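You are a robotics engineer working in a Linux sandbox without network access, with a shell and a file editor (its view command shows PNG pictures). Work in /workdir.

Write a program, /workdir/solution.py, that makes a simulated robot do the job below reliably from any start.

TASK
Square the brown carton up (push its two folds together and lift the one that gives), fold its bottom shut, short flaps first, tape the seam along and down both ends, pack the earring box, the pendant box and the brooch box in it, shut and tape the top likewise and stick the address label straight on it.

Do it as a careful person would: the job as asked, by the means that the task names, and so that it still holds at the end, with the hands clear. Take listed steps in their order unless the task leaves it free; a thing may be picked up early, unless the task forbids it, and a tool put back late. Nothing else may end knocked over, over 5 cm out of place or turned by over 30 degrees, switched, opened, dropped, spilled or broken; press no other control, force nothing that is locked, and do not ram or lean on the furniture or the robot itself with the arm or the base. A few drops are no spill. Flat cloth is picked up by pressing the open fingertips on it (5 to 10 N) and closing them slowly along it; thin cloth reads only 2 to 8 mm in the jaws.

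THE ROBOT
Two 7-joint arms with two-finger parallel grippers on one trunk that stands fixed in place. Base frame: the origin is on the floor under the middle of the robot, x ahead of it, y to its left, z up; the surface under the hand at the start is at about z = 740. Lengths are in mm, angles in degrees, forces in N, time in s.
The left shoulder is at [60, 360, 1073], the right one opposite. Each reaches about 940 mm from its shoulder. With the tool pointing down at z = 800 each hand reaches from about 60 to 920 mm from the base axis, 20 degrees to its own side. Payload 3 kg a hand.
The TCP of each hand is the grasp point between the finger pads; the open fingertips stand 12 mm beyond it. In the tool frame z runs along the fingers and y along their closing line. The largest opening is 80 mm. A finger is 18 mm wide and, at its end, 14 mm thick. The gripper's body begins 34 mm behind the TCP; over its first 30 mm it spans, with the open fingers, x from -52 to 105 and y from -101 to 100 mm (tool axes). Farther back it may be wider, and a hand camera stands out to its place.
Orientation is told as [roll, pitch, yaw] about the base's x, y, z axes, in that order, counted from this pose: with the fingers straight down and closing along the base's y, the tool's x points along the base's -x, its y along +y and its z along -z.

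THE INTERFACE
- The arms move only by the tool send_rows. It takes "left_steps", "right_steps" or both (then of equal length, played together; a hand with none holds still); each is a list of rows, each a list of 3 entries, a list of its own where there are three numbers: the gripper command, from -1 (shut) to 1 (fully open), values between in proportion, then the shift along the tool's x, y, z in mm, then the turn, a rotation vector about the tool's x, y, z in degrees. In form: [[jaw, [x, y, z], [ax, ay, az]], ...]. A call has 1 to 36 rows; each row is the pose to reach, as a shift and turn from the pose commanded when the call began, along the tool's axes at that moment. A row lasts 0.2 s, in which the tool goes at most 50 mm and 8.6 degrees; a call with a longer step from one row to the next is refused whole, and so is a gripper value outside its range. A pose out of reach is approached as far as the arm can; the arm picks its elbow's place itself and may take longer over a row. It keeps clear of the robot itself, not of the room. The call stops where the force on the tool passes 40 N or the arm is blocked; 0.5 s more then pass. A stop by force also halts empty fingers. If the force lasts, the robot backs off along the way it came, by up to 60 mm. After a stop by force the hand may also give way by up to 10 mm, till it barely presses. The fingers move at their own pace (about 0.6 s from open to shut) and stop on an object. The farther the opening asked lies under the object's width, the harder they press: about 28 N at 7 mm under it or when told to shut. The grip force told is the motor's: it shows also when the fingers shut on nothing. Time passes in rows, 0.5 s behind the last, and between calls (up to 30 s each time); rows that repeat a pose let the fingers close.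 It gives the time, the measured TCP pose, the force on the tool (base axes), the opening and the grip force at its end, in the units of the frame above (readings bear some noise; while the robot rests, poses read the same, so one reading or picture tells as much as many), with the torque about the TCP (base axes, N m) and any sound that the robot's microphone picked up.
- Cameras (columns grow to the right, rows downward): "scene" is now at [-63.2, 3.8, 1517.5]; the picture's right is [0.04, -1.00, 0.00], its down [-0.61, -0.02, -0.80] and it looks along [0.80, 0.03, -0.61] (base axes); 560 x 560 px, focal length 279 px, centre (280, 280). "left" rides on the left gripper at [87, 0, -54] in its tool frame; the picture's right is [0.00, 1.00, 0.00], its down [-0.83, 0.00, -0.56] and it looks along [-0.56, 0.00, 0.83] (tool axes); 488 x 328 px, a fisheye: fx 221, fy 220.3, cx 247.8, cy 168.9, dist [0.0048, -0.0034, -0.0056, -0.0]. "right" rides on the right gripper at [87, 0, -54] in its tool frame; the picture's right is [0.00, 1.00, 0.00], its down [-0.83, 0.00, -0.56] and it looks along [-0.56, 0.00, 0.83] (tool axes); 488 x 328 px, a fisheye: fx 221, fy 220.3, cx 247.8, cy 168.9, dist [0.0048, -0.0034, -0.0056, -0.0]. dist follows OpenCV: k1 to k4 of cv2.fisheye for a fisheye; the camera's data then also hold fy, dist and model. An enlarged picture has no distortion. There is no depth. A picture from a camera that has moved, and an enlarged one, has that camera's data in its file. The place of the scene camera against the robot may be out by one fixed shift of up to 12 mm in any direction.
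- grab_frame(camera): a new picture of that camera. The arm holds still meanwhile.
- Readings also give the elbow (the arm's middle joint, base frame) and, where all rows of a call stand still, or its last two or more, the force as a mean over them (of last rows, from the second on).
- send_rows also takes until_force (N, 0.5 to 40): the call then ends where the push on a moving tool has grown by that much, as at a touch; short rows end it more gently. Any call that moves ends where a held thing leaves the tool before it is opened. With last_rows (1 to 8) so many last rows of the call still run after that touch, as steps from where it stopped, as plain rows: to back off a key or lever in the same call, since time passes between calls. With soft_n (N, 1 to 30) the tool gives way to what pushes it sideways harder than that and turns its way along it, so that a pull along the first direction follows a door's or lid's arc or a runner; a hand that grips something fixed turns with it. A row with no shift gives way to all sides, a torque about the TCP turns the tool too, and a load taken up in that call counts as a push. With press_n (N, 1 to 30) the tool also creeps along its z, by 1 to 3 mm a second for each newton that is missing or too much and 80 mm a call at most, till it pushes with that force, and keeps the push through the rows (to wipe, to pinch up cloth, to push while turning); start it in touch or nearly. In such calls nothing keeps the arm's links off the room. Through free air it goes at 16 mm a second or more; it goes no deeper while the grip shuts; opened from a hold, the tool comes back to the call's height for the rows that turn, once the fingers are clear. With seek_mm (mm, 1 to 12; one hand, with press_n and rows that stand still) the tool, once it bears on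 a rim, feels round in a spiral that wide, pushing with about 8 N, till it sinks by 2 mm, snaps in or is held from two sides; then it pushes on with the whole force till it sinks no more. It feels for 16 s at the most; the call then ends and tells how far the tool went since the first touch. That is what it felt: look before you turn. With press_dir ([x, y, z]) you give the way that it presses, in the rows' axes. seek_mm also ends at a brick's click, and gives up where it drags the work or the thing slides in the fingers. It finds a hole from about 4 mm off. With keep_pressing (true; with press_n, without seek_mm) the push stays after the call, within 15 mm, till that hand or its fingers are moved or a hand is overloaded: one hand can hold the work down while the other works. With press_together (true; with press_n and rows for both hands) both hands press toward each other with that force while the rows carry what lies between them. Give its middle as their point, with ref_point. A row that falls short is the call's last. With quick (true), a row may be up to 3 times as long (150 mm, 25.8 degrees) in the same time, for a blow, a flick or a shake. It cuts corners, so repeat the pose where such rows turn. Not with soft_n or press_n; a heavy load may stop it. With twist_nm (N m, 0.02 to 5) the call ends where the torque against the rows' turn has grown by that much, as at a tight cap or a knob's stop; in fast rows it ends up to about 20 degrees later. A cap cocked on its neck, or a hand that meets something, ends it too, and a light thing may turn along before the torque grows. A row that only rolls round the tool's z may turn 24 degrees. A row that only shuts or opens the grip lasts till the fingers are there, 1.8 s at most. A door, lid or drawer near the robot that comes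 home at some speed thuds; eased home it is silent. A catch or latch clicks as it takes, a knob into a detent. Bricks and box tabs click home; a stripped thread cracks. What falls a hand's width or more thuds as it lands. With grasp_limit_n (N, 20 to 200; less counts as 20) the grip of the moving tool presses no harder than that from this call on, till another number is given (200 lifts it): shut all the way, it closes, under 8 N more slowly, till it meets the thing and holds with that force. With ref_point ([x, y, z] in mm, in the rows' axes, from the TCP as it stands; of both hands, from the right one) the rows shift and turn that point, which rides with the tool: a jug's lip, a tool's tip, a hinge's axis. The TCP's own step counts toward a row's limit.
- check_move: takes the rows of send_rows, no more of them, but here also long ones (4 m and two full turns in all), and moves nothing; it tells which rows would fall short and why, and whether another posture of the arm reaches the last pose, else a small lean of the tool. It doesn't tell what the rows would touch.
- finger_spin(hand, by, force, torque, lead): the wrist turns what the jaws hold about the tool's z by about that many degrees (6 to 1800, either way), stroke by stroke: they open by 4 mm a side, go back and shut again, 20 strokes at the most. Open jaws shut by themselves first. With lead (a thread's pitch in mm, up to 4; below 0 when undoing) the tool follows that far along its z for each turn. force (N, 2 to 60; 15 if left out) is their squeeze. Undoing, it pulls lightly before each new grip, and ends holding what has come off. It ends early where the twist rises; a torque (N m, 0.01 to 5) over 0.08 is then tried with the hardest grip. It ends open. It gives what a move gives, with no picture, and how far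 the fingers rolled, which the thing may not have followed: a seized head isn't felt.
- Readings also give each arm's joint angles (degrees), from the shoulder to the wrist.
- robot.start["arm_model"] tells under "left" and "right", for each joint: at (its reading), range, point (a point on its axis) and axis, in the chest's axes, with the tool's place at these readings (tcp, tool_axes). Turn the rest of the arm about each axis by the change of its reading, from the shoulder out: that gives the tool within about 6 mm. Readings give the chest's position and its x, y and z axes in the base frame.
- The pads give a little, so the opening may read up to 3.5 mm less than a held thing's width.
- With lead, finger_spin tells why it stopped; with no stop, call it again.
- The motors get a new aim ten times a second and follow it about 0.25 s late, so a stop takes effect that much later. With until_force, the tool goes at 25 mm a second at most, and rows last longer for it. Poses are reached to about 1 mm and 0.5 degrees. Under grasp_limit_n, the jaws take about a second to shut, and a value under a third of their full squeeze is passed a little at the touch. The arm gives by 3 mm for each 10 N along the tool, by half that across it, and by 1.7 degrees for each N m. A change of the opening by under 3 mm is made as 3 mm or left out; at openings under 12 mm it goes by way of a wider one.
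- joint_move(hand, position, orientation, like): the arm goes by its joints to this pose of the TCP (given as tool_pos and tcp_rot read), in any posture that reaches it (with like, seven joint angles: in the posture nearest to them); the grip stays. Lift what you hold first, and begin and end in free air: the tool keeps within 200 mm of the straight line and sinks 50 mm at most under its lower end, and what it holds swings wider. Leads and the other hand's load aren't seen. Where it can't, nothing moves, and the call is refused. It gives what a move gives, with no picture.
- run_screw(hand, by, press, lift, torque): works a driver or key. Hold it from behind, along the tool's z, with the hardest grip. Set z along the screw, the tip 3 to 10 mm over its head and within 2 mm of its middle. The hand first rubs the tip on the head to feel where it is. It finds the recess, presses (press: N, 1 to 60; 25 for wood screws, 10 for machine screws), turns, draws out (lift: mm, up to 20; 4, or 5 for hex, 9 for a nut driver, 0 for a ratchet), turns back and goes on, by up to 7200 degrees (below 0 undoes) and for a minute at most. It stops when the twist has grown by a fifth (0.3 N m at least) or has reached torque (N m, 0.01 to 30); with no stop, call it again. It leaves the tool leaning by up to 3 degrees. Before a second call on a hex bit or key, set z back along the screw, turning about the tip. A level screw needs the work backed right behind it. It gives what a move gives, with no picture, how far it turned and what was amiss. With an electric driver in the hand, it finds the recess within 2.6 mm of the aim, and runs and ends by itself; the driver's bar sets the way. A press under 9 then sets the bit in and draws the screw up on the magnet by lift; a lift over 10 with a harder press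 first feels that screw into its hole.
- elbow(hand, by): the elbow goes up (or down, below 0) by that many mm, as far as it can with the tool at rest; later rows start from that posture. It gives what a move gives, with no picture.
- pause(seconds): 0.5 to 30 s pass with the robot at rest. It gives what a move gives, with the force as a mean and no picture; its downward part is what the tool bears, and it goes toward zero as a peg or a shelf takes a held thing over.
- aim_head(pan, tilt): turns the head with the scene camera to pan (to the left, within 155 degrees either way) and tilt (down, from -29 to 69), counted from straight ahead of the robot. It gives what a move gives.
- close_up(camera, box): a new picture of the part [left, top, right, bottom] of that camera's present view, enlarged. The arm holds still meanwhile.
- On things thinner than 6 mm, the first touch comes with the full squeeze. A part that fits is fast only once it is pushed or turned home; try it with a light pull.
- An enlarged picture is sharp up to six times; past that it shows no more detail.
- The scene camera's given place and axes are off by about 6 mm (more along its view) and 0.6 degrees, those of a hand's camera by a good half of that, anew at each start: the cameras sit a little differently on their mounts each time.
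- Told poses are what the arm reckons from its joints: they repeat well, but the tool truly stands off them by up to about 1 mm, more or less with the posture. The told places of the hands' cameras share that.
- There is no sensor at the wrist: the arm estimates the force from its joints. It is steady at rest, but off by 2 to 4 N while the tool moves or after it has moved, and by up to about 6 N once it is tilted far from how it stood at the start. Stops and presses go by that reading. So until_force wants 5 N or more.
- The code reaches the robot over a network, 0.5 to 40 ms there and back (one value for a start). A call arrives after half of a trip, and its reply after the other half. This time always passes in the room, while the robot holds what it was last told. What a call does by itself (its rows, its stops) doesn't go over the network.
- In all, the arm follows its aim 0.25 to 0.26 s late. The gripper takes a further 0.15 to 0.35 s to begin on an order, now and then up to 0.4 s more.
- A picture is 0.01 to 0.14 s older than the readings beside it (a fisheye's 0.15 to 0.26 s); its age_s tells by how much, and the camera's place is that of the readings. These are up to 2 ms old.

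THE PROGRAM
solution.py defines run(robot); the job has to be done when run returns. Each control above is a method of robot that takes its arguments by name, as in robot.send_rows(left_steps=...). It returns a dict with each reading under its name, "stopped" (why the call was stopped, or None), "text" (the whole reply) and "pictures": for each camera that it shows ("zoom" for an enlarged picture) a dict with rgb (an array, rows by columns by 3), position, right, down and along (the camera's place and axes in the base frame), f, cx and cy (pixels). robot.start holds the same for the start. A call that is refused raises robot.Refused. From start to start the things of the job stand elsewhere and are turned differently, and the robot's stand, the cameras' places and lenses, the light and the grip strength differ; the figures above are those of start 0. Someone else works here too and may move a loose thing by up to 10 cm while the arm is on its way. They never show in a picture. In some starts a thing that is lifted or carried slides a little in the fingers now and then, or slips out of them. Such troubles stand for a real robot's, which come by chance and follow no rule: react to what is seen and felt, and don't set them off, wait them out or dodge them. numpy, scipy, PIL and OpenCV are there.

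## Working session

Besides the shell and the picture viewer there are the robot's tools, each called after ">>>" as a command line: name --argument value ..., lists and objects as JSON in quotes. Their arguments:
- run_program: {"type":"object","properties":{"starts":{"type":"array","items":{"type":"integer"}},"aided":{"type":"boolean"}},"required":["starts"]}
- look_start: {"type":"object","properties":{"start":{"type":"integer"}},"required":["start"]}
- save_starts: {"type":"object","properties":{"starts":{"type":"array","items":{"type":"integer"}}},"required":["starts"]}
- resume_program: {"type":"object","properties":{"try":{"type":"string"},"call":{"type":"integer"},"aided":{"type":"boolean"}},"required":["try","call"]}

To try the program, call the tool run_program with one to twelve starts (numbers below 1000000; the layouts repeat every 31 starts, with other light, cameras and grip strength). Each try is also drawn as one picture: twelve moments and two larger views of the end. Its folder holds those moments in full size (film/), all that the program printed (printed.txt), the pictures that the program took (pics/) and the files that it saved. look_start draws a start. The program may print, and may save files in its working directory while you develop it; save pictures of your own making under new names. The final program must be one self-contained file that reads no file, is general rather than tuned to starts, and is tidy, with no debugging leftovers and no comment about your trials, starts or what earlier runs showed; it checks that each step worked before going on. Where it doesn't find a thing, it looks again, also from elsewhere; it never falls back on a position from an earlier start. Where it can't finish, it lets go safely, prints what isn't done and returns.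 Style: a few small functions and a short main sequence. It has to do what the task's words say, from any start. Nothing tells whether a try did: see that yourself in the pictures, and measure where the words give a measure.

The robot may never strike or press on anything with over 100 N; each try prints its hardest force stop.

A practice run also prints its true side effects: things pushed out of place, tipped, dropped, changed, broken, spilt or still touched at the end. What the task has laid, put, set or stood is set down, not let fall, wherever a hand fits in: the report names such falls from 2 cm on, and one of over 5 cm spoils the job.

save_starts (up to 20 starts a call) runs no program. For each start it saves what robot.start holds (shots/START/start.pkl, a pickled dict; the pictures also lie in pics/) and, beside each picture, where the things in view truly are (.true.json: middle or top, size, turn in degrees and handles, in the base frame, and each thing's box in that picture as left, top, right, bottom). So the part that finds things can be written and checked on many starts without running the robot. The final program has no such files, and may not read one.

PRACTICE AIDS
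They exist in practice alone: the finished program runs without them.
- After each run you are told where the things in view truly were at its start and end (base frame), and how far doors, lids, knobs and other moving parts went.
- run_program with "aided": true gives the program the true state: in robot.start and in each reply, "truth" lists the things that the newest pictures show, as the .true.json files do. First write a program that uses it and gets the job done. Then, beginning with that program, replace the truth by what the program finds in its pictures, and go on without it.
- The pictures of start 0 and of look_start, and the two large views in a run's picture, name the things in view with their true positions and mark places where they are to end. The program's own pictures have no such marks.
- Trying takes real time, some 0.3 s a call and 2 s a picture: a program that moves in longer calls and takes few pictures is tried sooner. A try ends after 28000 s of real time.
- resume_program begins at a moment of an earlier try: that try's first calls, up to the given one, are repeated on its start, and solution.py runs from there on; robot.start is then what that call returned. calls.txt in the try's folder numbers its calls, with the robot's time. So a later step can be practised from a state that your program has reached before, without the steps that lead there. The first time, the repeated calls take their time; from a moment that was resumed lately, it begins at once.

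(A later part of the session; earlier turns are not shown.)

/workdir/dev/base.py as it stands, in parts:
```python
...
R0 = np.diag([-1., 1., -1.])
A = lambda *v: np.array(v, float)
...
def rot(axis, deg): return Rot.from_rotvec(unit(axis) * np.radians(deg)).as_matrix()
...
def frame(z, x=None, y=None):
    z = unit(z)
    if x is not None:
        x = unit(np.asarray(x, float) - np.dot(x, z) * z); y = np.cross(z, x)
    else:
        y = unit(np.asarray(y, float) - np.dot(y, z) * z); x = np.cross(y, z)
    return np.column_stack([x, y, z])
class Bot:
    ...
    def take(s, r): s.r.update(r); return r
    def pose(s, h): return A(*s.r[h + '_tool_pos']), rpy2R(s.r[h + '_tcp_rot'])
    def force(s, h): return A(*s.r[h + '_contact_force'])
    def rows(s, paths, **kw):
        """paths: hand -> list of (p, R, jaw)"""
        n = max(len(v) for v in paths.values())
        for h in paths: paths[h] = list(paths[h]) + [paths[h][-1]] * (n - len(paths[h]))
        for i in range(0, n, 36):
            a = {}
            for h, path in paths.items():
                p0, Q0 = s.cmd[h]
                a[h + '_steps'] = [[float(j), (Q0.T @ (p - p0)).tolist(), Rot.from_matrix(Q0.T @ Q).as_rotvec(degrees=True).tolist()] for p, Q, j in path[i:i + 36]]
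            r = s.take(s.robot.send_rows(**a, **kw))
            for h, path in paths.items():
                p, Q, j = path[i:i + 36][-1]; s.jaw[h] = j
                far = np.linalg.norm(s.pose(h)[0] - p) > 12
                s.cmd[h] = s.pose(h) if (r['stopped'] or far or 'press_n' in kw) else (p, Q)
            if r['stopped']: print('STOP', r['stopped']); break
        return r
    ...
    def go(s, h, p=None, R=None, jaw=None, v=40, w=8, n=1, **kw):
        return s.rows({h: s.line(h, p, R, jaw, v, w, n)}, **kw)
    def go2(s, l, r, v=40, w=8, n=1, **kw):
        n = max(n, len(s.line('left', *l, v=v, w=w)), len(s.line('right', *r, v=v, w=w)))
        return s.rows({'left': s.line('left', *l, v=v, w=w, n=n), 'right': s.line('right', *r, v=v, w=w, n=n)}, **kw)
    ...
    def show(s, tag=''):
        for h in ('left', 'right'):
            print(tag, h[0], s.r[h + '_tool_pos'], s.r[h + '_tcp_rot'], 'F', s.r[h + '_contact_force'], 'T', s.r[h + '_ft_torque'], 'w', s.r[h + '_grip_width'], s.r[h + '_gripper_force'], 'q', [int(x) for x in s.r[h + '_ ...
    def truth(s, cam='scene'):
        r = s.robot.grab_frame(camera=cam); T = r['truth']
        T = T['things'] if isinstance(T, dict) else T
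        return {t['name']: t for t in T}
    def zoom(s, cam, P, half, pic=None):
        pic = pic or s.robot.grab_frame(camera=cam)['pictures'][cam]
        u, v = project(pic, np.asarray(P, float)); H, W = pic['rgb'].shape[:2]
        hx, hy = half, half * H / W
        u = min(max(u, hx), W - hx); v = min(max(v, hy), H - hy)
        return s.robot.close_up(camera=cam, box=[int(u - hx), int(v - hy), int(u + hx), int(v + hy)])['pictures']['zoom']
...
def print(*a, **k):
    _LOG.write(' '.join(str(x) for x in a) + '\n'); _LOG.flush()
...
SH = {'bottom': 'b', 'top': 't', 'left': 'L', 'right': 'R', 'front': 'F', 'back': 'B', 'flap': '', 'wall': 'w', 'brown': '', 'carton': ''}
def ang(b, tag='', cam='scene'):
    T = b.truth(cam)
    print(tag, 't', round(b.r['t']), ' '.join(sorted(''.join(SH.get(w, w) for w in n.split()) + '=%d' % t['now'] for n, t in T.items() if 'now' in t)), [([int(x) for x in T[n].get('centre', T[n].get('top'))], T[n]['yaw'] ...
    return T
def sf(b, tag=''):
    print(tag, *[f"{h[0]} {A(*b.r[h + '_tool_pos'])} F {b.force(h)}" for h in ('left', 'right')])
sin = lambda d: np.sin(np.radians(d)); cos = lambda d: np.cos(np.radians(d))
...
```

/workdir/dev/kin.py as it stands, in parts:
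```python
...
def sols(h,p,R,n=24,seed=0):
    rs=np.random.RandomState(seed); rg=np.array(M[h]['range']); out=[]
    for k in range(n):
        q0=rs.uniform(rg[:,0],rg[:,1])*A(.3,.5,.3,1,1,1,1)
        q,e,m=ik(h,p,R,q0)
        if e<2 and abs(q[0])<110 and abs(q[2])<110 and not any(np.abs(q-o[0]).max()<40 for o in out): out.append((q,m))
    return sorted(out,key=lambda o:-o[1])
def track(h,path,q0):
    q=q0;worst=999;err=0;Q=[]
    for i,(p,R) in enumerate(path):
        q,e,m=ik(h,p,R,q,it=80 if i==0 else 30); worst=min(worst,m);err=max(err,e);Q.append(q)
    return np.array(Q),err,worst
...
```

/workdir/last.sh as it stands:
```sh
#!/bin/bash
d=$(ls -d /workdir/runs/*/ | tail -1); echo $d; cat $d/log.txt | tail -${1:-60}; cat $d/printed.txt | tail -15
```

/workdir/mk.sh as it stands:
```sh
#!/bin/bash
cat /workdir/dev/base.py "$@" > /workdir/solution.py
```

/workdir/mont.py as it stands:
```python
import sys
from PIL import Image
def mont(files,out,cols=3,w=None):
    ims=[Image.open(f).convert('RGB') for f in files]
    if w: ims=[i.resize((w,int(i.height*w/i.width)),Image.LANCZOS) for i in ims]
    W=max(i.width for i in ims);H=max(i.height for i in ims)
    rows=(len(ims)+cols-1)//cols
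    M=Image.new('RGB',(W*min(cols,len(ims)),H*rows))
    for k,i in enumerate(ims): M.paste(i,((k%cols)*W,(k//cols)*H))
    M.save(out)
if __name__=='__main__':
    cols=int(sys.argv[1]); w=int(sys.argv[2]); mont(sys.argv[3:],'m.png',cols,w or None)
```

```bash
cd /workdir && ./last.sh; d=$(ls -d runs/*/ | tail -1); python3 mont.py 2 400 $d/pics/*zoom.png
```

```text
/workdir/runs/008_start21/
 l [647.3, -37.3, 753.1] [-0.3, 0.0, -91.9] F [-0.3, 0.1, 0.3] T [-0.02, -0.06, 0.07] w 80.0 0.1 q [21, 55, 15, 83, -19, 43, -47]
 r [633.4, -434.8, 754.2] [-0.1, -0.1, 88.1] F [0.7, 0.1, 2.0] T [0.05, -0.34, -0.07] w 80.0 0.1 q [-5, 36, -2, 118, 3, 24, -97]
STOP stopped in row 10 (right hand): the force on the tool changed by as much as was asked; the commanded pose now lies on the row's line, as far along as the tool got
touch l [647.5 -35.5 753.1] F [-1.2  0.8 -0.4] r [ 633.9 -422.3  754.8] F [1.5 0.7 1.9]
 t 8 Bb=0 Bt=0 Bw=178 Ft=0 Lb=0 Lt=0 Lw=2 Rb=0 Rt=0 Rw=2 [([642, -154, 742], -92.0, 0), ([598, -152, 819], -92.0, None)]
0 l [647.8 -35.6 753. ] F [-1.5  2.3 -0.3] r [ 633.7 -422.4  754. ] F [ 1.4 -1.5  1.6]
[('', 0), ('left wall', 2.0)]
1 l [648.5 -35.7 753.1] F [-0.7  3.9  0.4] r [ 634.  -422.5  754.1] F [ 1.7 -3.6  1.3]
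[('', 0), ('left wall', 2.0)]
2 l [648.6 -35.8 753.1] F [-1.5  6.3  0.8] r [ 633.5 -422.5  754.1] F [ 1.6 -5.6  1.4]
[('', 0), ('left wall', 2.0)]
3 l [648.9 -35.7 753.1] F [-1.9  8.8  1.4] r [ 633.8 -422.5  754.1] F [ 1.8 -7.6  0.9]
[('', 0), ('left wall', 2.0)]
4 l [648.8 -35.6 753.1] F [-2.1 11.   2.4] r [ 634.  -422.4  754.2] F [ 1.5 -9.8  0.9]
[('', 0), ('left wall', 2.0)]
5 l [649.2 -35.7 753.1] F [-2.1 13.   2. ] r [ 633.9 -422.4  754.2] F [  1.6 -11.8   1. ]
[('', 0), ('left wall', 2.0)]
6 l [649.2 -35.7 753.1] F [-1.9 13.5  2.2] r [ 633.6 -422.4  754.2] F [  1.7 -13.4   0.9]
[('', 0), ('left wall', 2.0)]
7 l [649.3 -35.7 753.1] F [-1.4 15.2  2.5] r [ 633.3 -422.3  754.3] F [  1.5 -15.4   0.8]
[('', 0), ('left wall', 2.0)]
8 l [649.5 -35.7 753.2] F [-1.9 17.2  3.2] r [ 633.5 -422.3  754.1] F [  1.1 -17.9   1.4]
[('', 0), ('left wall', 2.0)]
9 l [650.  -35.8 753.2] F [-1.  19.5  3.6] r [ 634.  -422.4  754.5] F [  0.8 -19.9   0.9]
[('', 0), ('left wall', 2.0)]
10 l [650.2 -35.9 753.2] F [-2.  21.5  3.7] r [ 634.1 -422.4  754.2] F [  0.6 -22.1   1.6]
[('', 0), ('left wall', 2.0)]
11 l [650.5 -35.9 753.1] F [-2.3 23.6  4.3] r [ 633.9 -422.4  754.5] F [  0.9 -23.8   1.1]
[('', 0), ('left wall', 2.1)]
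 t 19 Bb=0 Bt=0 Bw=177 Ft=0 Lb=0 Lt=0 Lw=2 Rb=0 Rt=0 Rw=2 [([644, -154, 742], -92.0, 0), ([600, -152, 818], -92.0, None)]
0 l [650.6 -35.9 753.1] F [-1.9 23.3  3.9] r [ 633.7 -422.4  758.3] F [  0.6 -23.3   1.1]
[('', 0), ('left wall', 3.6)]
1 l [650.7 -35.9 753.1] F [-1.5 23.6  4.1] r [ 633.7 -421.9  762.9] F [ -0.4 -23.7   1.1]
[('', 0), ('left wall', 5.3)]
2 l [650.7 -35.9 753. ] F [-1.7 23.3  3.7] r [ 633.9 -421.4  766.4] F [ -0.2 -22.2   1.3]
[('', 0), ('left wall', 6.7)]
3 l [650.7 -35.9 753. ] F [-1.5 23.3  3.7] r [ 634.  -421.1  770.2] F [ -0.7 -22.2   1.4]
[('', 0), ('left wall', 8.2)]
4 l [650.6 -36.  752.9] F [-1.1 23.1  3.3] r [ 634.1 -420.4  775. ] F [ -1.1 -21.    1.3]
[('', 0), ('left wall', 9.9)]
5 l [650.6 -36.4 752.9] F [-0.1 22.7  3.4] r [ 634.1 -420.3  779.4] F [ -1.3 -20.    2. ]
[('', 0), ('left wall', 11.7)]
6 l [650.7 -36.7 753.1] F [-0.2 22.1  3.1] r [ 633.4 -420.   783.1] F [  0.1 -18.8   1.4]
[('', 0), ('left wall', 13.2)]
7 l [650.6 -37.1 753.1] F [-0.3 21.3  3.4] r [ 633.5 -419.9  786.9] F [  0.  -18.4   2.1]
[('', 0), ('left wall', 14.7)]
 t 27 Bb=0 Bt=0 Bw=165 Ft=0 Lb=0 Lt=0 Lw=14 Rb=0 Rt=0 Rw=14 [([644, -156, 742], -92.0, 0), ([599, -154, 818], -92.0, None)]
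```

View /workdir/m.png

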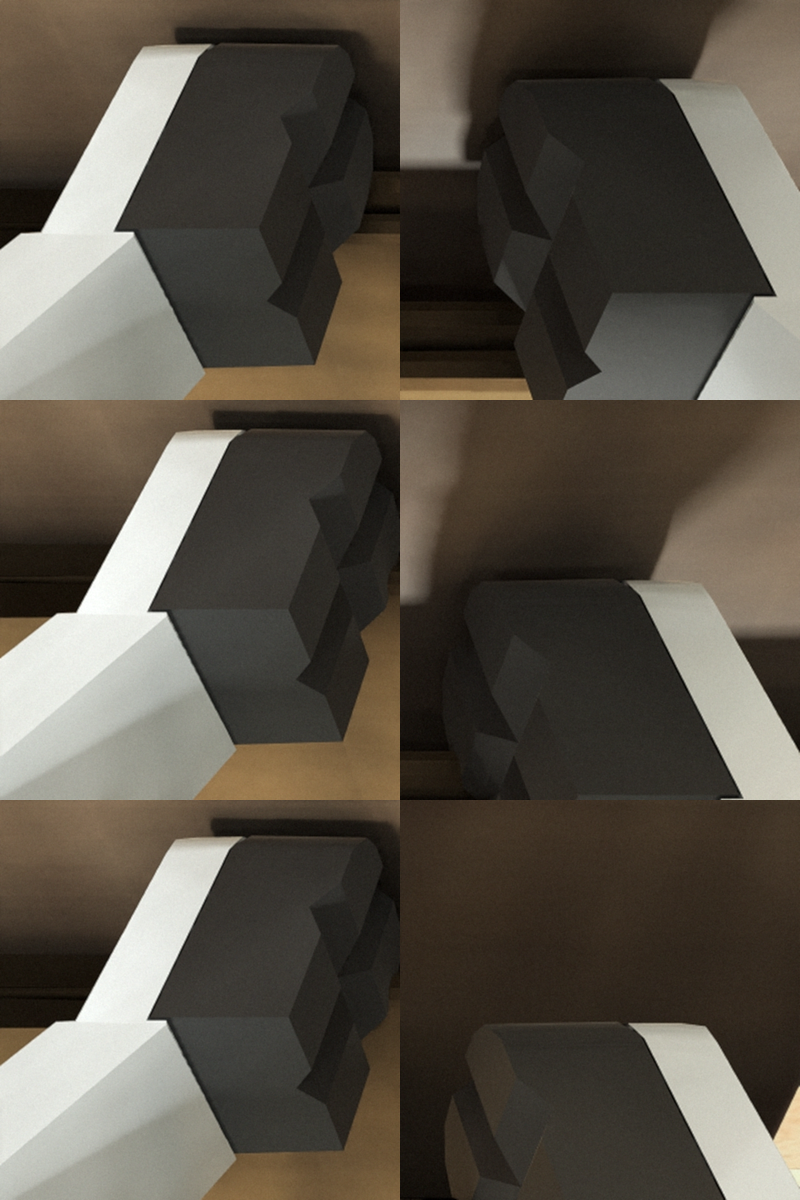

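```bash
cd /workdir && cat >> dev/base.py <<'E'
def tr(b):
    T = b.r['truth']; T = T['things'] if isinstance(T, dict) else T
    return {t['name']: t for t in T}
def angs(b):
    T = tr(b)
    return ' '.join(sorted(''.join(SH.get(w, w) for w in n.split()) + '=%d' % t['now'] for n, t in T.items() if 'now' in t and (abs(t['now']) > 1.5) and 'back wall' not in n)) + ' ' + str([([int(x) for x in T[n].get('centre', T[n].get('top'))], T[n]['yaw'], T[n].get('tilt')) for n in ('brown carton',) if n in T])
E
sed -i "s/print(tag, \*\[f\"{h\[0\]} {A(\*b.r\[h + '_tool_pos'\])} F {b.force(h)}\" for h in ('left', 'right')\])/print(tag, *[f\"{h[0]} {A(*b.r[h + '_tool_pos'])} F {b.force(h)}\" for h in ('left', 'right')], angs(b) if 'truth' in b.r else '')/" dev/base.py
cat > dev/e3.py <<'E'
def run(robot):
    b=Bot(robot)
    C=A(643,-160,740); X=A(cos(-92),sin(-92),0); Y=np.cross(Z,X)
    RL=frame(-Z,x=X)
    RR=frame(-Z,x=X)
    pl=C-X*(110+9+3)+Z*13.5
    pr=C+X*(260+9+6)+Z*14
    b.go2((pl+Z*150,RL),(pr+Z*150,RR))
    b.go2((pl+A(0,0,30),RL),(pr+Z*30,RR)); b.go2((pl,RL),(pr,RR),v=10); b.show()
    pl=C-X*(110+9); pl[2]=753.5;pr=C+X*(260+9); pr[2]=754
    b.truth()
    b.go2((pl+X*13,),(pr-X*13,),v=4); sf(b,'sq')
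    for th in [4,8,12,16,20,25,30,35,40,45,50,55,60,65,70,75]:
        s=max(1.5,13-th*.45)
        t=np.clip(th-15,0,45)
        Q=rot(Y,-t)@RL
        c=pl+RL@A(9,0,12)+Z*t/45*5
        b.go2((c-Q@A(9,0,12)+X*s,Q),(pr-X*(s+150*(1-cos(th))-3.5*sin(th))+Z*150*(sin(th)-.035),),v=8); sf(b,th)
    b.zoom('scene',C+X*75,70)
    p=b.cmd['right'][0]
    for k in range(6):
        b.go('right',b.cmd['right'][0]+X*8-Z*2,n=2);sf(b,'rel')
    b.take(robot.pause(seconds=10));sf(b,'wait')
E
./mk.sh dev/e3.py
```

```text
(no output)
```

>>> run_program --starts '[21]' --aided true

```text
start 21: the program ran to its end; ended at 41 s after 30 calls; force stops 4, the hardest at 51 N; side effects: none; picture: runs/009_start21/film.png
truly, at the start (base frame, mm): brown carton middle [643.0, -160.0, 742.0], turned -92.0 degrees; earring box middle [590.0, 136.0, 755.0], turned 4.0 degrees; brown carton inside top [598.0, -158.0, 818.0], turned -92.0 degrees; pendant box middle [768.0, 72.0, 754.0], turned -57.0 degrees; brooch box middle [768.0, 191.0, 756.0], turned -169.0 degrees; address label middle [873.0, 54.0, 815.0], turned -94.0 degrees; brown carton back bottom flap middle [548.0, -306.0, 751.0], turned to 0.0 degrees (shut 90.0, open 0.0); brown carton back wall middle [637.0, -310.0, 751.0], turned to 178.0 degrees (shut 90.0, open 0.0); brown carton front bottom flap middle [554.0, -156.0, 742.0], turned to 0.0 degrees (shut 90.0, open 0.0); brown carton left bottom flap middle [559.0, -121.0, 748.0], turned to 0.0 degrees (shut 90.0, open 0.0); brown carton left wall middle [644.0, -125.0, 748.0], turned to 2.0 degrees (shut 90.0, open 0.0); brown carton back top flap middle [725.0, -313.0, 751.0], turned to 0.0 degrees (shut 90.0, open 0.0); brown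 carton front top flap middle [731.0, -164.0, 742.0], turned to 0.0 degrees (shut 90.0, open 0.0); brown carton left top flap middle [729.0, -128.0, 748.0], turned to 0.0 degrees (shut 90.0, open 0.0); label feeder middle [899.0, 52.0, 777.0], turned -94.0 degrees
truly, at the end (base frame, mm): brown carton middle [647.0, -152.0, 742.0], turned -93.0 degrees; earring box middle [590.0, 136.0, 755.0], turned 4.0 degrees; brown carton inside top [603.0, -150.0, 818.0], turned -93.0 degrees; pendant box middle [768.0, 72.0, 754.0], turned -57.0 degrees; brooch box middle [768.0, 191.0, 756.0], turned -169.0 degrees; address label middle [873.0, 54.0, 815.0], turned -94.0 degrees; brown carton left wall middle [649.0, -116.0, 756.0], turned to 8.1 degrees (shut 90.0, open 0.0); brown carton left bottom flap middle [564.0, -112.0, 757.0], turned to -0.9 degrees (shut 90.0, open 0.0); brown carton left top flap middle [734.0, -120.0, 756.0], turned to 0.0 degrees (shut 90.0, open 0.0); brown carton right wall middle [639.0, -337.0, 752.0], turned to 8.1 degrees (shut 90.0, open 0.0); brown carton back wall middle [641.0, -301.0, 767.0], turned to 171.9 degrees (shut 90.0, open 0.0); brown carton front bottom flap middle [559.0, -148.0, 743.0], turned to 1.2 degrees (shut 90.0, open 0.0); brown carton front top flap middle [736.0, -156.0, 742.0], turned to 0.0 degrees (shut 90.0, open 0.0); brown carton right bottom flap middle [554.0, -333.0, 752.0], turned to -0.0 degrees (shut 90.0, open 0.0); brown carton back bottom flap middle [552.0, -296.0, 767.0], turned to 0.0 degrees (shut 90.0, open 0.0); brown carton right top flap middle [724.0, -340.0, 752.0], turned to -0.0 degrees (shut 90.0, open 0.0)
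truly, parts that move: brown carton back bottom flap turns from 90 (shut) to 0 (open) degrees: 0 at the start, 0 to 0 on the way, 0 at the end; brown carton back wall turns from 90 (shut) to 0 (open) degrees: 178 at the start, 153.1 to 178 on the way, 171.9 at the end; brown carton front bottom flap turns from 90 (shut) to 0 (open) degrees: 0 at the start, 0 to 1.8 on the way, 1.2 at the end; brown carton left bottom flap turns from 90 (shut) to 0 (open) degrees: 0 at the start, -1.3 to 0 on the way, -0.9 at the end; brown carton left wall turns from 90 (shut) to 0 (open) degrees: 2 at the start, 2 to 26.9 on the way, 8.1 at the end; brown carton back top flap turns from 90 (shut) to 0 (open) degrees: 0 at the start, 0 to 0 on the way, 0 at the end; brown carton front top flap turns from 90 (shut) to 0 (open) degrees: 0 at the start, 0 to 0 on the way, 0 at the end; brown carton left top flap turns from 90 (shut) to 0 (open) degrees: 0 at the start, 0 to 0 on the way, 0 at the end
```

```bash
cd /workdir && ./last.sh; d=$(ls -d runs/*/ | tail -1); python3 mont.py 2 0 $d/pics/*zoom.png
```

```text
/workdir/runs/009_start21/
 l [647.0, -37.5, 753.7] [-0.1, -0.1, 88.0] F [-2.4, 0.9, -0.9] T [-0.17, -0.3, 0.18] w 80.0 0.0 q [46, 55, -15, 83, 18, 43, 112]
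 r [633.9, -435.1, 754.9] [0.1, 0.1, 87.9] F [1.3, 0.7, 1.2] T [-0.22, -0.04, 0.05] w 80.0 0.1 q [-4, 36, -2, 118, 3, 24, -97]
sq l [650.1 -42.  753. ] F [-4.8 24.7  4.1] r [ 633.6 -428.6  755.2] F [  1.1 -26.    2.7] Lw=2 [([644, -160, 742], -93.0, 0)]
STOP stopped in row 2 (right hand): the force on the tool passed its limit at 45 N (the readings are from after the stop); the commanded pose is now the measured one
4 l [650.5 -41.6 753.3] F [-2.9  3.   1.4] r [ 633.8 -428.2  758.3] F [ 0.8 -3.3 -0.2] Lw=2 [([644, -160, 742], -93.0, 0)]
8 l [649.1 -41.4 752.9] F [-0.2 18.   3.6] r [ 633.7 -427.2  770.3] F [ -0.5 -19.2   1.8] Lw=2 [([644, -160, 745], -92.0, 2)]
12 l [648.9 -41.  752.8] F [-1.2 16.4  3.5] r [ 633.7 -426.3  780. ] F [ -0.1 -17.1   2.1] Lw=2 [([643, -159, 748], -92.0, 3)]
16 l [648.6 -40.2 752.6] F [-0.3 14.5  2.4] r [ 634.1 -425.   790.6] F [ -1.7 -17.3   2.4] Lw=2 [([643, -159, 751], -92.0, 5)]
20 l [648.2 -38.5 752.8] F [-0.9 13.   2.2] r [ 634.  -423.   800.8] F [ -1.  -15.4   2.2] Lw=2 [([643, -158, 755], -92.0, 7)]
25 l [648.5 -36.8 753.7] F [ 0.2 10.9  2.5] r [ 634.3 -420.7  812.8] F [ -1.1 -14.4   2.8] Lw=2 [([643, -156, 760], -92.0, 8)]
30 l [648.9 -34.2 754.1] F [-0.2 12.4  3. ] r [ 634.5 -416.9  824.7] F [  0.8 -17.5   4.6] Lw=2 [([644, -154, 764], -92.0, 10)]
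35 l [649.7 -30.9 754.5] F [-0.8 16.5  3.9] r [ 634.9 -412.2  836.8] F [ -0.3 -21.9   6. ] Lw=2 [([644, -150, 769], -92.0, 12)]
40 l [651.  -26.3 754.8] F [ 0.  24.7  9.5] r [ 635.4 -405.6  848.2] F [ -0.7 -25.6   7.7] Lw=2 [([645, -146, 773], -93.0, 13)]
STOP stopped in row 2 (left hand): the force on the tool passed its limit at 51 N (the readings are from after the stop); the commanded pose is now the measured one
45 l [651.3 -26.8 755.2] F [-0.3  2.7 -0.8] r [ 635.  -405.2  856.1] F [-0.5 -4.   1.9] Lw=2 [([645, -147, 773], -93.0, 15)]
STOP stopped in row 4 (left hand): the force on the tool passed its limit at 40 N (the readings are from after the stop); the commanded pose is now the measured one
50 l [652.5 -25.  755.4] F [-0.3  1.4 -0.4] r [ 635.9 -391.3  864.8] F [0.5 0.1 1. ] Fb=1 Lw=26 [([648, -148, 756], -92.0, 7)]
STOP stopped in row 4 (left hand): the force on the tool passed its limit at 40 N (the readings are from after the stop); the commanded pose is now the measured one
55 l [650.1 -32.1 755. ] F [1.5 1.5 0.5] r [ 636.3 -368.4  870.2] F [-0.7  0.4  0.7] Lw=8 [([647, -152, 742], -93.0, 0)]
60 l [650.8 -31.5 754.9] F [ 2.7  9.5 12.7] r [ 635.9 -355.4  878.7] F [ 0.  -0.4  0.4] Lw=8 [([647, -152, 742], -93.0, 0)]
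65 l [650.8 -31.5 754.9] F [ 0.5 11.3 13.5] r [ 636.  -343.3  884.7] F [ 0.7 -0.2  2.2] Lw=8 [([647, -152, 742], -93.0, 0)]
70 l [650.8 -31.5 754.9] F [ 0.8 11.2 13.3] r [ 636.6 -331.9  890.1] F [ 1.6 -0.3  2. ] Lw=8 [([647, -152, 742], -93.0, 0)]
75 l [650.8 -31.5 754.9] F [ 1.1 10.6 13. ] r [ 637.2 -320.1  893.3] F [-0.3  0.6  1. ] Lw=8 [([647, -152, 742], -93.0, 0)]
rel l [650.8 -31.5 754.9] F [ 1.  11.  13.1] r [ 636.8 -328.1  891. ] F [ 1.   0.7 -0.5] Lw=8 [([647, -152, 742], -93.0, 0)]
rel l [650.8 -31.5 754.9] F [ 1.  11.  13.1] r [ 636.8 -335.8  889.1] F [-0.1 -0.2  0.3] Lw=8 [([647, -152, 742], -93.0, 0)]
rel l [650.8 -31.5 754.9] F [ 0.8 11.3 13.7] r [ 636.2 -343.5  887.4] F [-0.6 -0.2  0.9] Lw=8 [([647, -152, 742], -93.0, 0)]
rel l [650.8 -31.5 754.9] F [ 0.8 11.3 13.6] r [ 635.8 -351.8  885.3] F [-0.1 -0.6 -0.2] Lw=8 [([647, -152, 742], -93.0, 0)]
rel l [650.8 -31.5 754.9] F [ 1.  10.7 13. ] r [ 635.7 -360.1  883.5] F [0.2 0.3 0.5] Lw=8 [([647, -152, 742], -93.0, 0)]
rel l [650.8 -31.5 754.9] F [ 0.9 11.1 13.5] r [ 635.2 -367.6  881.5] F [0.4 1.2 0.6] Lw=8 [([647, -152, 742], -93.0, 0)]
wait l [650.8 -31.5 754.9] F [ 1.  11.1 13.4] r [ 635.1 -367.5  881.4] F [0.5 1.2 0.5] Lw=8 [([647, -152, 742], -93.0, 0)]
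```

View /workdir/m.png

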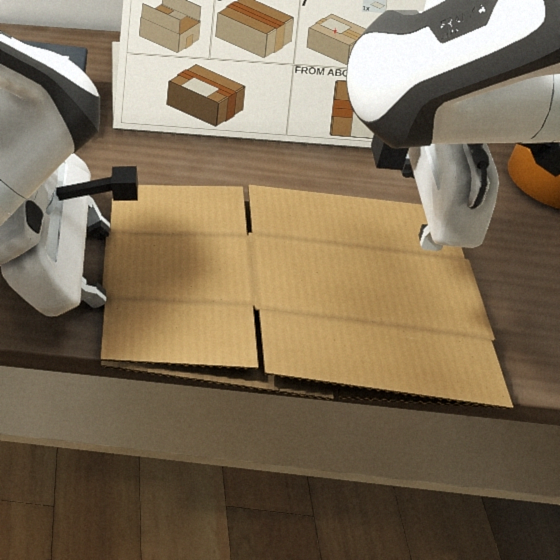

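```bash
cd /workdir && python3 - <<'E'
s=open('dev/base.py').read()
s=s.replace("far = np.linalg.norm(s.pose(h)[0] - p) > 12","far = np.linalg.norm(s.pose(h)[0] - p) > 4 + np.linalg.norm(s.force(h)) * 0.7\n                if far and not r['stopped']: print('FAR', h, s.pose(h)[0] - p, [l for l in r['text'].split('\\n') if ': [' not in l][1:])")
s=s.replace("(r['stopped'] or far or 'press_n' in kw)","(r['stopped'] or 'press_n' in kw)")
s=s.replace("print('STOP', r['stopped'])","print('STOP', r['stopped'][:90])")
open('dev/base.py','w').write(s)
s=open('dev/e3.py').read()
s=s.replace("[4,8,12,16,20,25,30,35,40,45,50,55,60,65,70,75]","[4,8,12,16,22,28,34,40,46,52,58,64,70,76]").replace("s=max(1.5,13-th*.45)","s=np.interp(th,[0,8,20,40,80],[13,13,7,3,2])").replace("t=np.clip(th-15,0,45)","t=np.clip(th-20,0,42)").replace("Z*t/45*5","Z*t/45*7")
open('dev/e3.py','w').write(s)
E
./mk.sh dev/e3.py
```

```text
(no output)
```

>>> run_program --starts '[21]' --aided true

```text
start 21: the program ran to its end; ended at 37 s after 28 calls; force stops 0; side effects: carton is still touched; carton right is still touched; carton left is still touched; picture: runs/010_start21/film.png
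truly, at the start (base frame, mm): brown carton middle [643.0, -160.0, 742.0], turned -92.0 degrees; earring box middle [590.0, 136.0, 755.0], turned 4.0 degrees; brown carton inside top [598.0, -158.0, 818.0], turned -92.0 degrees; pendant box middle [768.0, 72.0, 754.0], turned -57.0 degrees; brooch box middle [768.0, 191.0, 756.0], turned -169.0 degrees; address label middle [873.0, 54.0, 815.0], turned -94.0 degrees; brown carton back bottom flap middle [548.0, -306.0, 751.0], turned to 0.0 degrees (shut 90.0, open 0.0); brown carton back wall middle [637.0, -310.0, 751.0], turned to 178.0 degrees (shut 90.0, open 0.0); brown carton front bottom flap middle [554.0, -156.0, 742.0], turned to 0.0 degrees (shut 90.0, open 0.0); brown carton left bottom flap middle [559.0, -121.0, 748.0], turned to 0.0 degrees (shut 90.0, open 0.0); brown carton left wall middle [644.0, -125.0, 748.0], turned to 2.0 degrees (shut 90.0, open 0.0); brown carton back top flap middle [725.0, -313.0, 751.0], turned to 0.0 degrees (shut 90.0, open 0.0); brown carton front top flap middle [731.0, -164.0, 742.0], turned to 0.0 degrees (shut 90.0, open 0.0); brown carton left top flap middle [729.0, -128.0, 748.0], turned to 0.0 degrees (shut 90.0, open 0.0); label feeder middle [899.0, 52.0, 777.0], turned -94.0 degrees
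truly, at the end (base frame, mm): brown carton middle [643.0, -160.0, 751.0], turned -92.0 degrees; earring box middle [590.0, 136.0, 755.0], turned 4.0 degrees; brown carton inside top [599.0, -157.0, 828.0], turned -92.0 degrees; pendant box middle [768.0, 72.0, 754.0], turned -57.0 degrees; brooch box middle [768.0, 191.0, 756.0], turned -169.0 degrees; address label middle [873.0, 54.0, 815.0], turned -94.0 degrees; brown carton left wall middle [646.0, -90.0, 816.0], turned to 55.9 degrees (shut 90.0, open 0.0); brown carton right wall middle [637.0, -313.0, 815.0], turned to 55.9 degrees (shut 90.0, open 0.0); brown carton left top flap middle [731.0, -94.0, 815.0], turned to 0.0 degrees (shut 90.0, open 0.0); brown carton left bottom flap middle [561.0, -86.0, 816.0], turned to 0.0 degrees (shut 90.0, open 0.0); brown carton right top flap middle [722.0, -316.0, 814.0], turned to -0.0 degrees (shut 90.0, open 0.0); brown carton right bottom flap middle [552.0, -309.0, 815.0], turned to -0.0 degrees (shut 90.0, open 0.0); brown carton back wall middle [640.0, -243.0, 879.0], turned to 124.1 degrees (shut 90.0, open 0.0); brown carton back top flap middle [729.0, -247.0, 879.0], turned to 0.0 degrees (shut 90.0, open 0.0); brown carton back bottom flap middle [551.0, -239.0, 880.0], turned to 0.0 degrees (shut 90.0, open 0.0); brown carton front top flap middle [732.0, -164.0, 751.0], turned to 0.1 degrees (shut 90.0, open 0.0)
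truly, parts that move: brown carton back bottom flap turns from 90 (shut) to 0 (open) degrees: 0 at the start, 0 to 0 on the way, 0 at the end; brown carton back wall turns from 90 (shut) to 0 (open) degrees: 178 at the start, 101.3 to 178 on the way, 124.1 at the end; brown carton front bottom flap turns from 90 (shut) to 0 (open) degrees: 0 at the start, 0 to 0.1 on the way, 0 at the end; brown carton left bottom flap turns from 90 (shut) to 0 (open) degrees: 0 at the start, 0 to 0 on the way, 0 at the end; brown carton left wall turns from 90 (shut) to 0 (open) degrees: 2 at the start, 2 to 78.7 on the way, 55.9 at the end; brown carton back top flap turns from 90 (shut) to 0 (open) degrees: 0 at the start, 0 to 0 on the way, 0 at the end; brown carton front top flap turns from 90 (shut) to 0 (open) degrees: 0 at the start, 0 to 0.1 on the way, 0.1 at the end; brown carton left top flap turns from 90 (shut) to 0 (open) degrees: 0 at the start, 0 to 0 on the way, 0 at the end
```

```bash
cd /workdir && ./last.sh
```

```text
/workdir/runs/010_start21/
 l [647.0, -37.5, 753.7] [-0.1, -0.1, 88.0] F [-2.4, 0.9, -0.9] T [-0.17, -0.3, 0.18] w 80.0 0.0 q [46, 55, -15, 83, 18, 43, 112]
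 r [633.9, -435.1, 754.9] [0.1, 0.1, 87.9] F [1.3, 0.7, 1.2] T [-0.22, -0.04, 0.05] w 80.0 0.1 q [-4, 36, -2, 118, 3, 24, -97]
sq l [650.1 -42.  753. ] F [-4.8 24.7  4.1] r [ 633.6 -428.6  755.2] F [  1.1 -26.    2.7] Lw=2 [([644, -160, 742], -93.0, 0)]
4 l [650.3 -41.9 752.9] F [-3.9 24.7  3.6] r [ 633.7 -428.   760. ] F [  0.4 -25.1   1.6] Lw=3 [([645, -160, 742], -93.0, 0)]
8 l [650.3 -41.7 752.8] F [-3.9 24.7  3.7] r [ 633.7 -426.9  771.6] F [  0.  -25.5   4.2] Lw=8 [([645, -160, 742], -93.0, 0)]
12 l [649.9 -41.3 752.7] F [-1.5 21.7  3.7] r [ 633.9 -425.2  781.8] F [ -0.3 -20.8   3.9] Lw=12 [([645, -160, 742], -93.0, 0)]
16 l [649.8 -41.2 752.7] F [-1.2 17.1  2.5] r [ 633.9 -423.2  791.9] F [ -0.4 -18.3   4.3] Lw=16 [([644, -160, 742], -93.0, 0)]
22 l [648.4 -41.1 752.6] F [-1.  12.9  0. ] r [ 634.4 -418.8  806.8] F [ -1.1 -13.2   4.3] Lw=22 [([643, -161, 742], -92.0, 0)]
28 l [648.7 -39.7 753.3] F [ 0.7 10.1  0.8] r [ 634.7 -412.   820.6] F [ -0.7 -10.7   3.2] Lw=28 [([644, -160, 743], -92.0, 0)]
34 l [648.4 -38.4 754. ] F [-0.2  7.3  3. ] r [ 634.4 -404.1  834.4] F [ 0.4 -8.   4.9] Lw=35 [([644, -160, 743], -92.0, 1)]
40 l [647.7 -37.9 754.4] F [-2.1  6.8  4.8] r [ 635.1 -395.3  846.8] F [ 1.5 -6.6  4.3] Lw=41 [([643, -160, 744], -92.0, 1)]
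46 l [648.2 -37.2 755. ] F [-0.7  5.1  2.8] r [ 635.6 -385.2  858.1] F [-1.  -7.9  5. ] Lw=47 [([643, -160, 745], -92.0, 2)]
52 l [648.8 -36.1 755. ] F [0.6 6.4 6. ] r [ 635.5 -373.5  868.6] F [ 0.8 -6.2  4.5] Lw=53 [([643, -160, 745], -92.0, 2)]
58 l [648.8 -35.8 755. ] F [0.4 5.4 7.2] r [ 636.5 -359.5  877.4] F [ 0.4 -4.   3.7] Lw=60 [([643, -160, 746], -92.0, 2)]
64 l [648.9 -35.1 755. ] F [-0.3  5.6  7.6] r [ 636.8 -345.5  885. ] F [ 1.6 -2.9  3.3] Lw=66 [([643, -160, 746], -92.0, 2)]
70 l [648.9 -35.1 755. ] F [0.4 4.5 7.4] r [ 637.2 -331.   890.7] F [ 0.8 -2.7  2.2] Lw=73 [([643, -160, 747], -92.0, 2)]
76 l [648.9 -35.  754.9] F [0.6 5.1 6.8] r [ 637.6 -317.5  895. ] F [ 0.7 -5.3  1.3] Lw=78 [([643, -160, 747], -93.0, 3)]
rel l [648.8 -35.1 755. ] F [0.7 5.  7.8] r [ 637.2 -324.1  893.2] F [ 0.5 -1.5  2.6] Lw=76 Rw=76 [([643, -160, 747], -92.0, 3)]
rel l [648.8 -35.1 755. ] F [0.6 4.7 7.7] r [ 637.1 -332.8  890.3] F [-0.2 -1.   1.5] Lw=72 Rw=72 [([643, -160, 747], -92.0, 2)]
rel l [648.8 -35.1 755. ] F [0.5 4.5 7.5] r [ 636.7 -340.9  888.6] F [ 0.8 -1.2  2.1] Lw=68 Rw=68 [([643, -160, 748], -92.0, 2)]
rel l [648.8 -35.1 755. ] F [0.4 4.8 7.5] r [ 636.5 -347.6  886.5] F [ 0.8 -1.7  1.7] Lw=65 Rw=65 [([643, -160, 748], -92.0, 1)]
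rel l [648.8 -35.1 755. ] F [0.  5.5 8.4] r [ 636.1 -356.5  884.6] F [ 0.2 -2.9  1.7] Lw=60 Rw=60 [([643, -160, 749], -93.0, 1)]
rel l [648.8 -35.1 755. ] F [0.6 4.9 7.8] r [ 635.6 -364.4  882.6] F [ 0.9 -1.4  1. ] Lw=56 Rw=56 [([643, -160, 751], -92.0, 0)]
wait l [648.8 -35.1 755. ] F [0.6 4.7 7.4] r [ 635.6 -364.6  882.6] F [ 0.8 -1.9  0.9] Lw=55 Rw=55 [([643, -160, 751], -92.0, 0)]
```

```bash
cd /workdir && cat > dev/e4.py <<'E'
def run(robot):
    b=Bot(robot)
    C=A(643,-160,740); X=A(cos(-92),sin(-92),0); Y=np.cross(Z,X)
    b.truth()
    for k in range(6):
        b.go('right',b.cmd['right'][0]+X*10-Z*5,n=2);sf(b,'rel')
    b.go('left',b.cmd['left'][0]-X*20+Z*10,v=10);sf(b,'rel')
    b.take(robot.pause(seconds=20));sf(b,'wait')
E
./mk.sh dev/e4.py
```

```text
(no output)
```

>>> resume_program --try "runs/010_start21" --call 28 --aided true

```text
start 21: the program ran to its end; ended at 64 s after 9 calls; force stops 0; side effects: none; picture: runs/011_start21/film.png
truly, at the start (base frame, mm): brown carton middle [643.0, -160.0, 742.0], turned -92.0 degrees; earring box middle [590.0, 136.0, 755.0], turned 4.0 degrees; brown carton inside top [598.0, -158.0, 818.0], turned -92.0 degrees; pendant box middle [768.0, 72.0, 754.0], turned -57.0 degrees; brooch box middle [768.0, 191.0, 756.0], turned -169.0 degrees; address label middle [873.0, 54.0, 815.0], turned -94.0 degrees; brown carton back bottom flap middle [548.0, -306.0, 751.0], turned to 0.0 degrees (shut 90.0, open 0.0); brown carton back wall middle [637.0, -310.0, 751.0], turned to 178.0 degrees (shut 90.0, open 0.0); brown carton front bottom flap middle [554.0, -156.0, 742.0], turned to 0.0 degrees (shut 90.0, open 0.0); brown carton left bottom flap middle [559.0, -121.0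, 748.0], turned to 0.0 degrees (shut 90.0, open 0.0); brown carton left wall middle [644.0, -125.0, 748.0], turned to 2.0 degrees (shut 90.0, open 0.0); brown carton back top flap middle [725.0, -313.0, 751.0], turned to 0.0 degrees (shut 90.0, open 0.0); brown carton front top flap middle [731.0, -164.0, 742.0], turned to 0.0 degrees (shut 90.0, open 0.0); brown carton left top flap middle [729.0, -128.0, 748.0], turned to 0.0 degrees (shut 90.0, open 0.0); label feeder middle [899.0, 52.0, 777.0], turned -94.0 degrees
truly, at the end (base frame, mm): brown carton middle [643.0, -162.0, 742.0], turned -92.0 degrees; earring box middle [590.0, 136.0, 755.0], turned 4.0 degrees; brown carton inside top [599.0, -160.0, 818.0], turned -92.0 degrees; pendant box middle [768.0, 72.0, 754.0], turned -57.0 degrees; brooch box middle [768.0, 191.0, 756.0], turned -169.0 degrees; address label middle [873.0, 54.0, 815.0], turned -94.0 degrees; brown carton left wall middle [645.0, -119.0, 777.0], turned to 25.0 degrees (shut 90.0, open 0.0); brown carton right wall middle [637.0, -341.0, 774.0], turned to 25.0 degrees (shut 90.0, open 0.0); brown carton left bottom flap middle [560.0, -116.0, 777.0], turned to 0.0 degrees (shut 90.0, open 0.0); brown carton back wall middle [638.0, -298.0, 809.0], turned to 155.0 degrees (shut 90.0, open 0.0); brown carton left top flap middle [730.0, -122.0, 777.0], turned to 0.0 degrees (shut 90.0, open 0.0); brown carton right bottom flap middle [552.0, -338.0, 774.0], turned to -0.0 degrees (shut 90.0, open 0.0); brown carton right top flap middle [722.0, -344.0, 774.0], turned to -0.0 degrees (shut 90.0, open 0.0); brown carton back bottom flap middle [550.0, -295.0, 809.0], turned to 0.0 degrees (shut 90.0, open 0.0); brown carton back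 top flap middle [727.0, -301.0, 809.0], turned to 0.0 degrees (shut 90.0, open 0.0); brown carton front bottom flap middle [555.0, -159.0, 742.0], turned to 0.0 degrees (shut 90.0, open 0.0)
truly, parts that move: brown carton back bottom flap turns from 90 (shut) to 0 (open) degrees: 0 at the start, 0 to 0 on the way, 0 at the end; brown carton back wall turns from 90 (shut) to 0 (open) degrees: 178 at the start, 101.3 to 178 on the way, 155 at the end; brown carton front bottom flap turns from 90 (shut) to 0 (open) degrees: 0 at the start, 0 to 0.1 on the way, 0 at the end; brown carton left bottom flap turns from 90 (shut) to 0 (open) degrees: 0 at the start, 0 to 0 on the way, 0 at the end; brown carton left wall turns from 90 (shut) to 0 (open) degrees: 2 at the start, 2 to 78.7 on the way, 25 at the end; brown carton back top flap turns from 90 (shut) to 0 (open) degrees: 0 at the start, 0 to 0 on the way, 0 at the end; brown carton front top flap turns from 90 (shut) to 0 (open) degrees: 0 at the start, 0 to 0.1 on the way, 0.1 at the end; brown carton left top flap turns from 90 (shut) to 0 (open) degrees: 0 at the start, 0 to 0 on the way, 0 at the end
```

```bash
cd /workdir && ./last.sh
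```

```text
/workdir/runs/011_start21/
rel l [648.8 -34.9 755. ] F [0.7 4.9 7.6] r [ 635.4 -374.1  878.2] F [-0.2 -0.4  1.3] Lw=50 Rw=50 [([643, -160, 752], -92.0, 1)]
rel l [648.7 -35.3 755. ] F [-0.2  6.7  9.7] r [ 635.  -383.6  872.5] F [-0.2  0.2  0.7] Lw=25 Rw=25 [([644, -160, 746], -92.0, 2)]
rel l [647.4 -37.9 755.1] F [0.3 0.8 8. ] r [ 634.6 -394.4  867.6] F [0.  0.9 1.9] Lw=24 Rw=24 [([643, -162, 746], -92.0, 2)]
rel l [647.4 -37.8 755.1] F [0.2 1.  7.6] r [ 634.3 -404.   862.9] F [0.  0.  1.5] Lw=24 Rw=24 [([643, -162, 746], -92.0, 2)]
rel l [647.4 -37.9 755.1] F [0.4 1.  7.2] r [ 634.  -414.1  857.6] F [-0.4 -2.1  1.2] Lw=24 Rw=24 [([643, -162, 746], -92.0, 2)]
rel l [647.4 -37.8 755.1] F [0.4 1.  7.9] r [ 633.5 -424.2  853.1] F [-0.1 -1.2  0.8] Lw=24 Rw=24 [([643, -162, 746], -92.0, 2)]
FAR left [-2.1 -2.7 -4.4] ['left_grip_width: 80.0', 'left_gripper_force: 0.1', 'right_grip_width: 80.0', 'right_gripper_force: 0.2']
rel l [647.4 -17.6 760.6] F [ 0.1 -0.9  0.8] r [ 633.6 -424.1  853. ] F [-0.2 -1.4  0.8] Lw=25 Rw=25 [([643, -162, 742], -92.0, 0)]
wait l [647.5 -17.6 760.6] F [-0.3 -1.   0.9] r [ 633.6 -424.1  853. ] F [-0.1 -1.5  0.8] Lw=25 Rw=25 [([643, -162, 742], -92.0, 0)]
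```

```bash
cd /workdir
cd dev && python3 - <<'E'
from kin import *
X=A(0,-1,0)
for xs in (1,-1):
  R=frame([1,0,0],x=X*xs)
  for q,m in sols('right',A(535,-297,809),R):
    path=[(A(535,-297,809)+A(100*min(1,k/9),100*k/9,200*min(1,k/4)),rot([0,1,0],10*k)@R) for k in range(10)]
    Q,e,w=track('right',path,q); print(xs,q.round(),round(m),'->',Q[-1].round(),round(e),round(w))
E
```

```text
1 [-78.  79.  49. 150. 141.  78.  30.] 20 -> [ -8.  99. 135. 174. 164. 161. -55.] 984 0
1 [  44.   38.  -22.  152. -154.   92.  106.] 10 -> [ 45.  14. -31. 112.   9.  56. -80.] 0 0
-1 [  90.   67.  -49.  148. -134.   66.  -46.] 26 -> [  36.   46.  -43.   53. -151.  -33.  -88.] 519 0
-1 [ -77.   77.   48.  150.  142.   79. -149.] 22 -> [ -34.   99.  116.  174.  164.  134. -209.] 1007 0
```

```bash
cd /workdir && tail -3 runs/011_start21/calls.txt; cat > dev/e4.py <<'E'
def run(robot):
    b=Bot(robot)
    T=b.truth()
    X=A(cos(-92),sin(-92),0); Y=np.cross(Z,X)
    F=A(550,-295,809)   # back bottom flap centre
    tip=F-Y*38
    t=40
    R=frame(Y*cos(t)-Z*sin(t),x=X)
    b.go2((A(600,100,950),R0),(b.cmd['right'][0]+A(0,-20,100),))
    # lower finger inner tip
    lo=A(0,40,12)
    print((R@lo))
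    p=tip+Y*22-Z*8-R@lo
    b.go('right',p-Y*60+Z*100,R); b.go('right',p-Y*60,R);b.go('right',p,v=15); b.show(); sf(b)
    # carton pivots about far tips
    piv=tip+Y*254; piv[2]=740
    g=piv+rot(X,-t)@(tip+Y*20-piv)
    p2=g-R@A(0,38,0)
    b.go('right',p2,v=10); sf(b)
    b.zoom('scene',g,70)
    b.go('right',g,jaw=-1,n=4);b.go('right',n=3); sf(b); b.show()
    b.go('right',g+Z*60,v=15); sf(b)
    RD=frame(-Z,x=[0,-1,0])
    b.go('right',A(700,-200,740+254-20+30),RD,v=20,w=5); sf(b); ang(b)
    b.go('right',A(700,-200,740+254-20-5),v=4,until_force=5); sf(b); ang(b)
    b.zoom('scene',A(670,-150,880),70)
E
./mk.sh dev/e4.py
```

```text
35 42.6 s send_rows
36 43.7 s send_rows
37 64.2 s pause
```

>>> resume_program --try "runs/011_start21" --call 37 --aided true

```text
start 21: the program ran to its end; ended at 86 s after 17 calls; force stops 0; side effects: carton back bottom is still touched; picture: runs/012_start21/film.png
truly, at the start (base frame, mm): brown carton middle [643.0, -160.0, 742.0], turned -92.0 degrees; earring box middle [590.0, 136.0, 755.0], turned 4.0 degrees; brown carton inside top [598.0, -158.0, 818.0], turned -92.0 degrees; pendant box middle [768.0, 72.0, 754.0], turned -57.0 degrees; brooch box middle [768.0, 191.0, 756.0], turned -169.0 degrees; address label middle [873.0, 54.0, 815.0], turned -94.0 degrees; brown carton back bottom flap middle [548.0, -306.0, 751.0], turned to 0.0 degrees (shut 90.0, open 0.0); brown carton back wall middle [637.0, -310.0, 751.0], turned to 178.0 degrees (shut 90.0, open 0.0); brown carton front bottom flap middle [554.0, -156.0, 742.0], turned to 0.0 degrees (shut 90.0, open 0.0); brown carton left bottom flap middle [559.0, -121.0, 748.0], turned to 0.0 degrees (shut 90.0, open 0.0);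 brown carton left wall middle [644.0, -125.0, 748.0], turned to 2.0 degrees (shut 90.0, open 0.0); brown carton back top flap middle [725.0, -313.0, 751.0], turned to 0.0 degrees (shut 90.0, open 0.0); brown carton front top flap middle [731.0, -164.0, 742.0], turned to 0.0 degrees (shut 90.0, open 0.0); brown carton left top flap middle [729.0, -128.0, 748.0], turned to 0.0 degrees (shut 90.0, open 0.0); label feeder middle [899.0, 52.0, 777.0], turned -94.0 degrees
truly, at the end (base frame, mm): brown carton middle [682.0, -49.0, 869.0], turned -90.0 degrees; earring box middle [590.0, 136.0, 755.0], turned 4.0 degrees; pendant box middle [768.0, 72.0, 754.0], turned -57.0 degrees; brooch box middle [768.0, 191.0, 756.0], turned -169.0 degrees; address label middle [873.0, 54.0, 815.0], turned -94.0 degrees; brown carton back bottom flap middle [706.0, -199.0, 957.0], turned to -1.5 degrees (shut 90.0, open 0.0); brown carton right bottom flap middle [684.0, -236.0, 947.0], turned to -0.0 degrees (shut 90.0, open 0.0); brown carton back wall middle [723.0, -194.0, 870.0], turned to 165.9 degrees (shut 90.0, open 0.0); brown carton right wall middle [701.0, -232.0, 863.0], turned to 14.1 degrees (shut 90.0, open 0.0); brown carton left bottom flap middle [686.0, -16.0, 958.0], turned to 0.0 degrees (shut 90.0, open 0.0); brown carton front bottom flap middle [664.0, -53.0, 955.0], turned to 0.0 degrees (shut 90.0, open 0.0); brown carton left wall middle [703.0, -11.0, 875.0], turned to 14.1 degrees (shut 90.0, open 0.0); brown carton back top flap middle [741.0, -190.0, 783.0], turned to -0.6 degrees (shut 90.0, open 0.0); brown carton right top flap middle [718.0, -228.0, 780.0], turned to -0.0 degrees (shut 90.0, open 0.0); brown carton left top flap middle [721.0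, -7.0, 792.0], turned to -1.3 degrees (shut 90.0, open 0.0); brown carton front top flap middle [701.0, -45.0, 782.0], turned to 2.3 degrees (shut 90.0, open 0.0)
truly, parts that move: brown carton back bottom flap turns from 90 (shut) to 0 (open) degrees: 0 at the start, -2.6 to 0 on the way, -1.5 at the end; brown carton back wall turns from 90 (shut) to 0 (open) degrees: 178 at the start, 124.1 to 178 on the way, 165.9 at the end; brown carton front bottom flap turns from 90 (shut) to 0 (open) degrees: 0 at the start, 0 to 0 on the way, 0 at the end; brown carton left bottom flap turns from 90 (shut) to 0 (open) degrees: 0 at the start, 0 to 0 on the way, 0 at the end; brown carton left wall turns from 90 (shut) to 0 (open) degrees: 2 at the start, 2 to 55.9 on the way, 14.1 at the end; brown carton back top flap turns from 90 (shut) to 0 (open) degrees: 0 at the start, -0.6 to 0 on the way, -0.6 at the end; brown carton front top flap turns from 90 (shut) to 0 (open) degrees: 0 at the start, 0 to 2.3 on the way, 2.3 at the end; brown carton left top flap turns from 90 (shut) to 0 (open) degrees: 0 at the start, -1.3 to 0 on the way, -1.3 at the end
```

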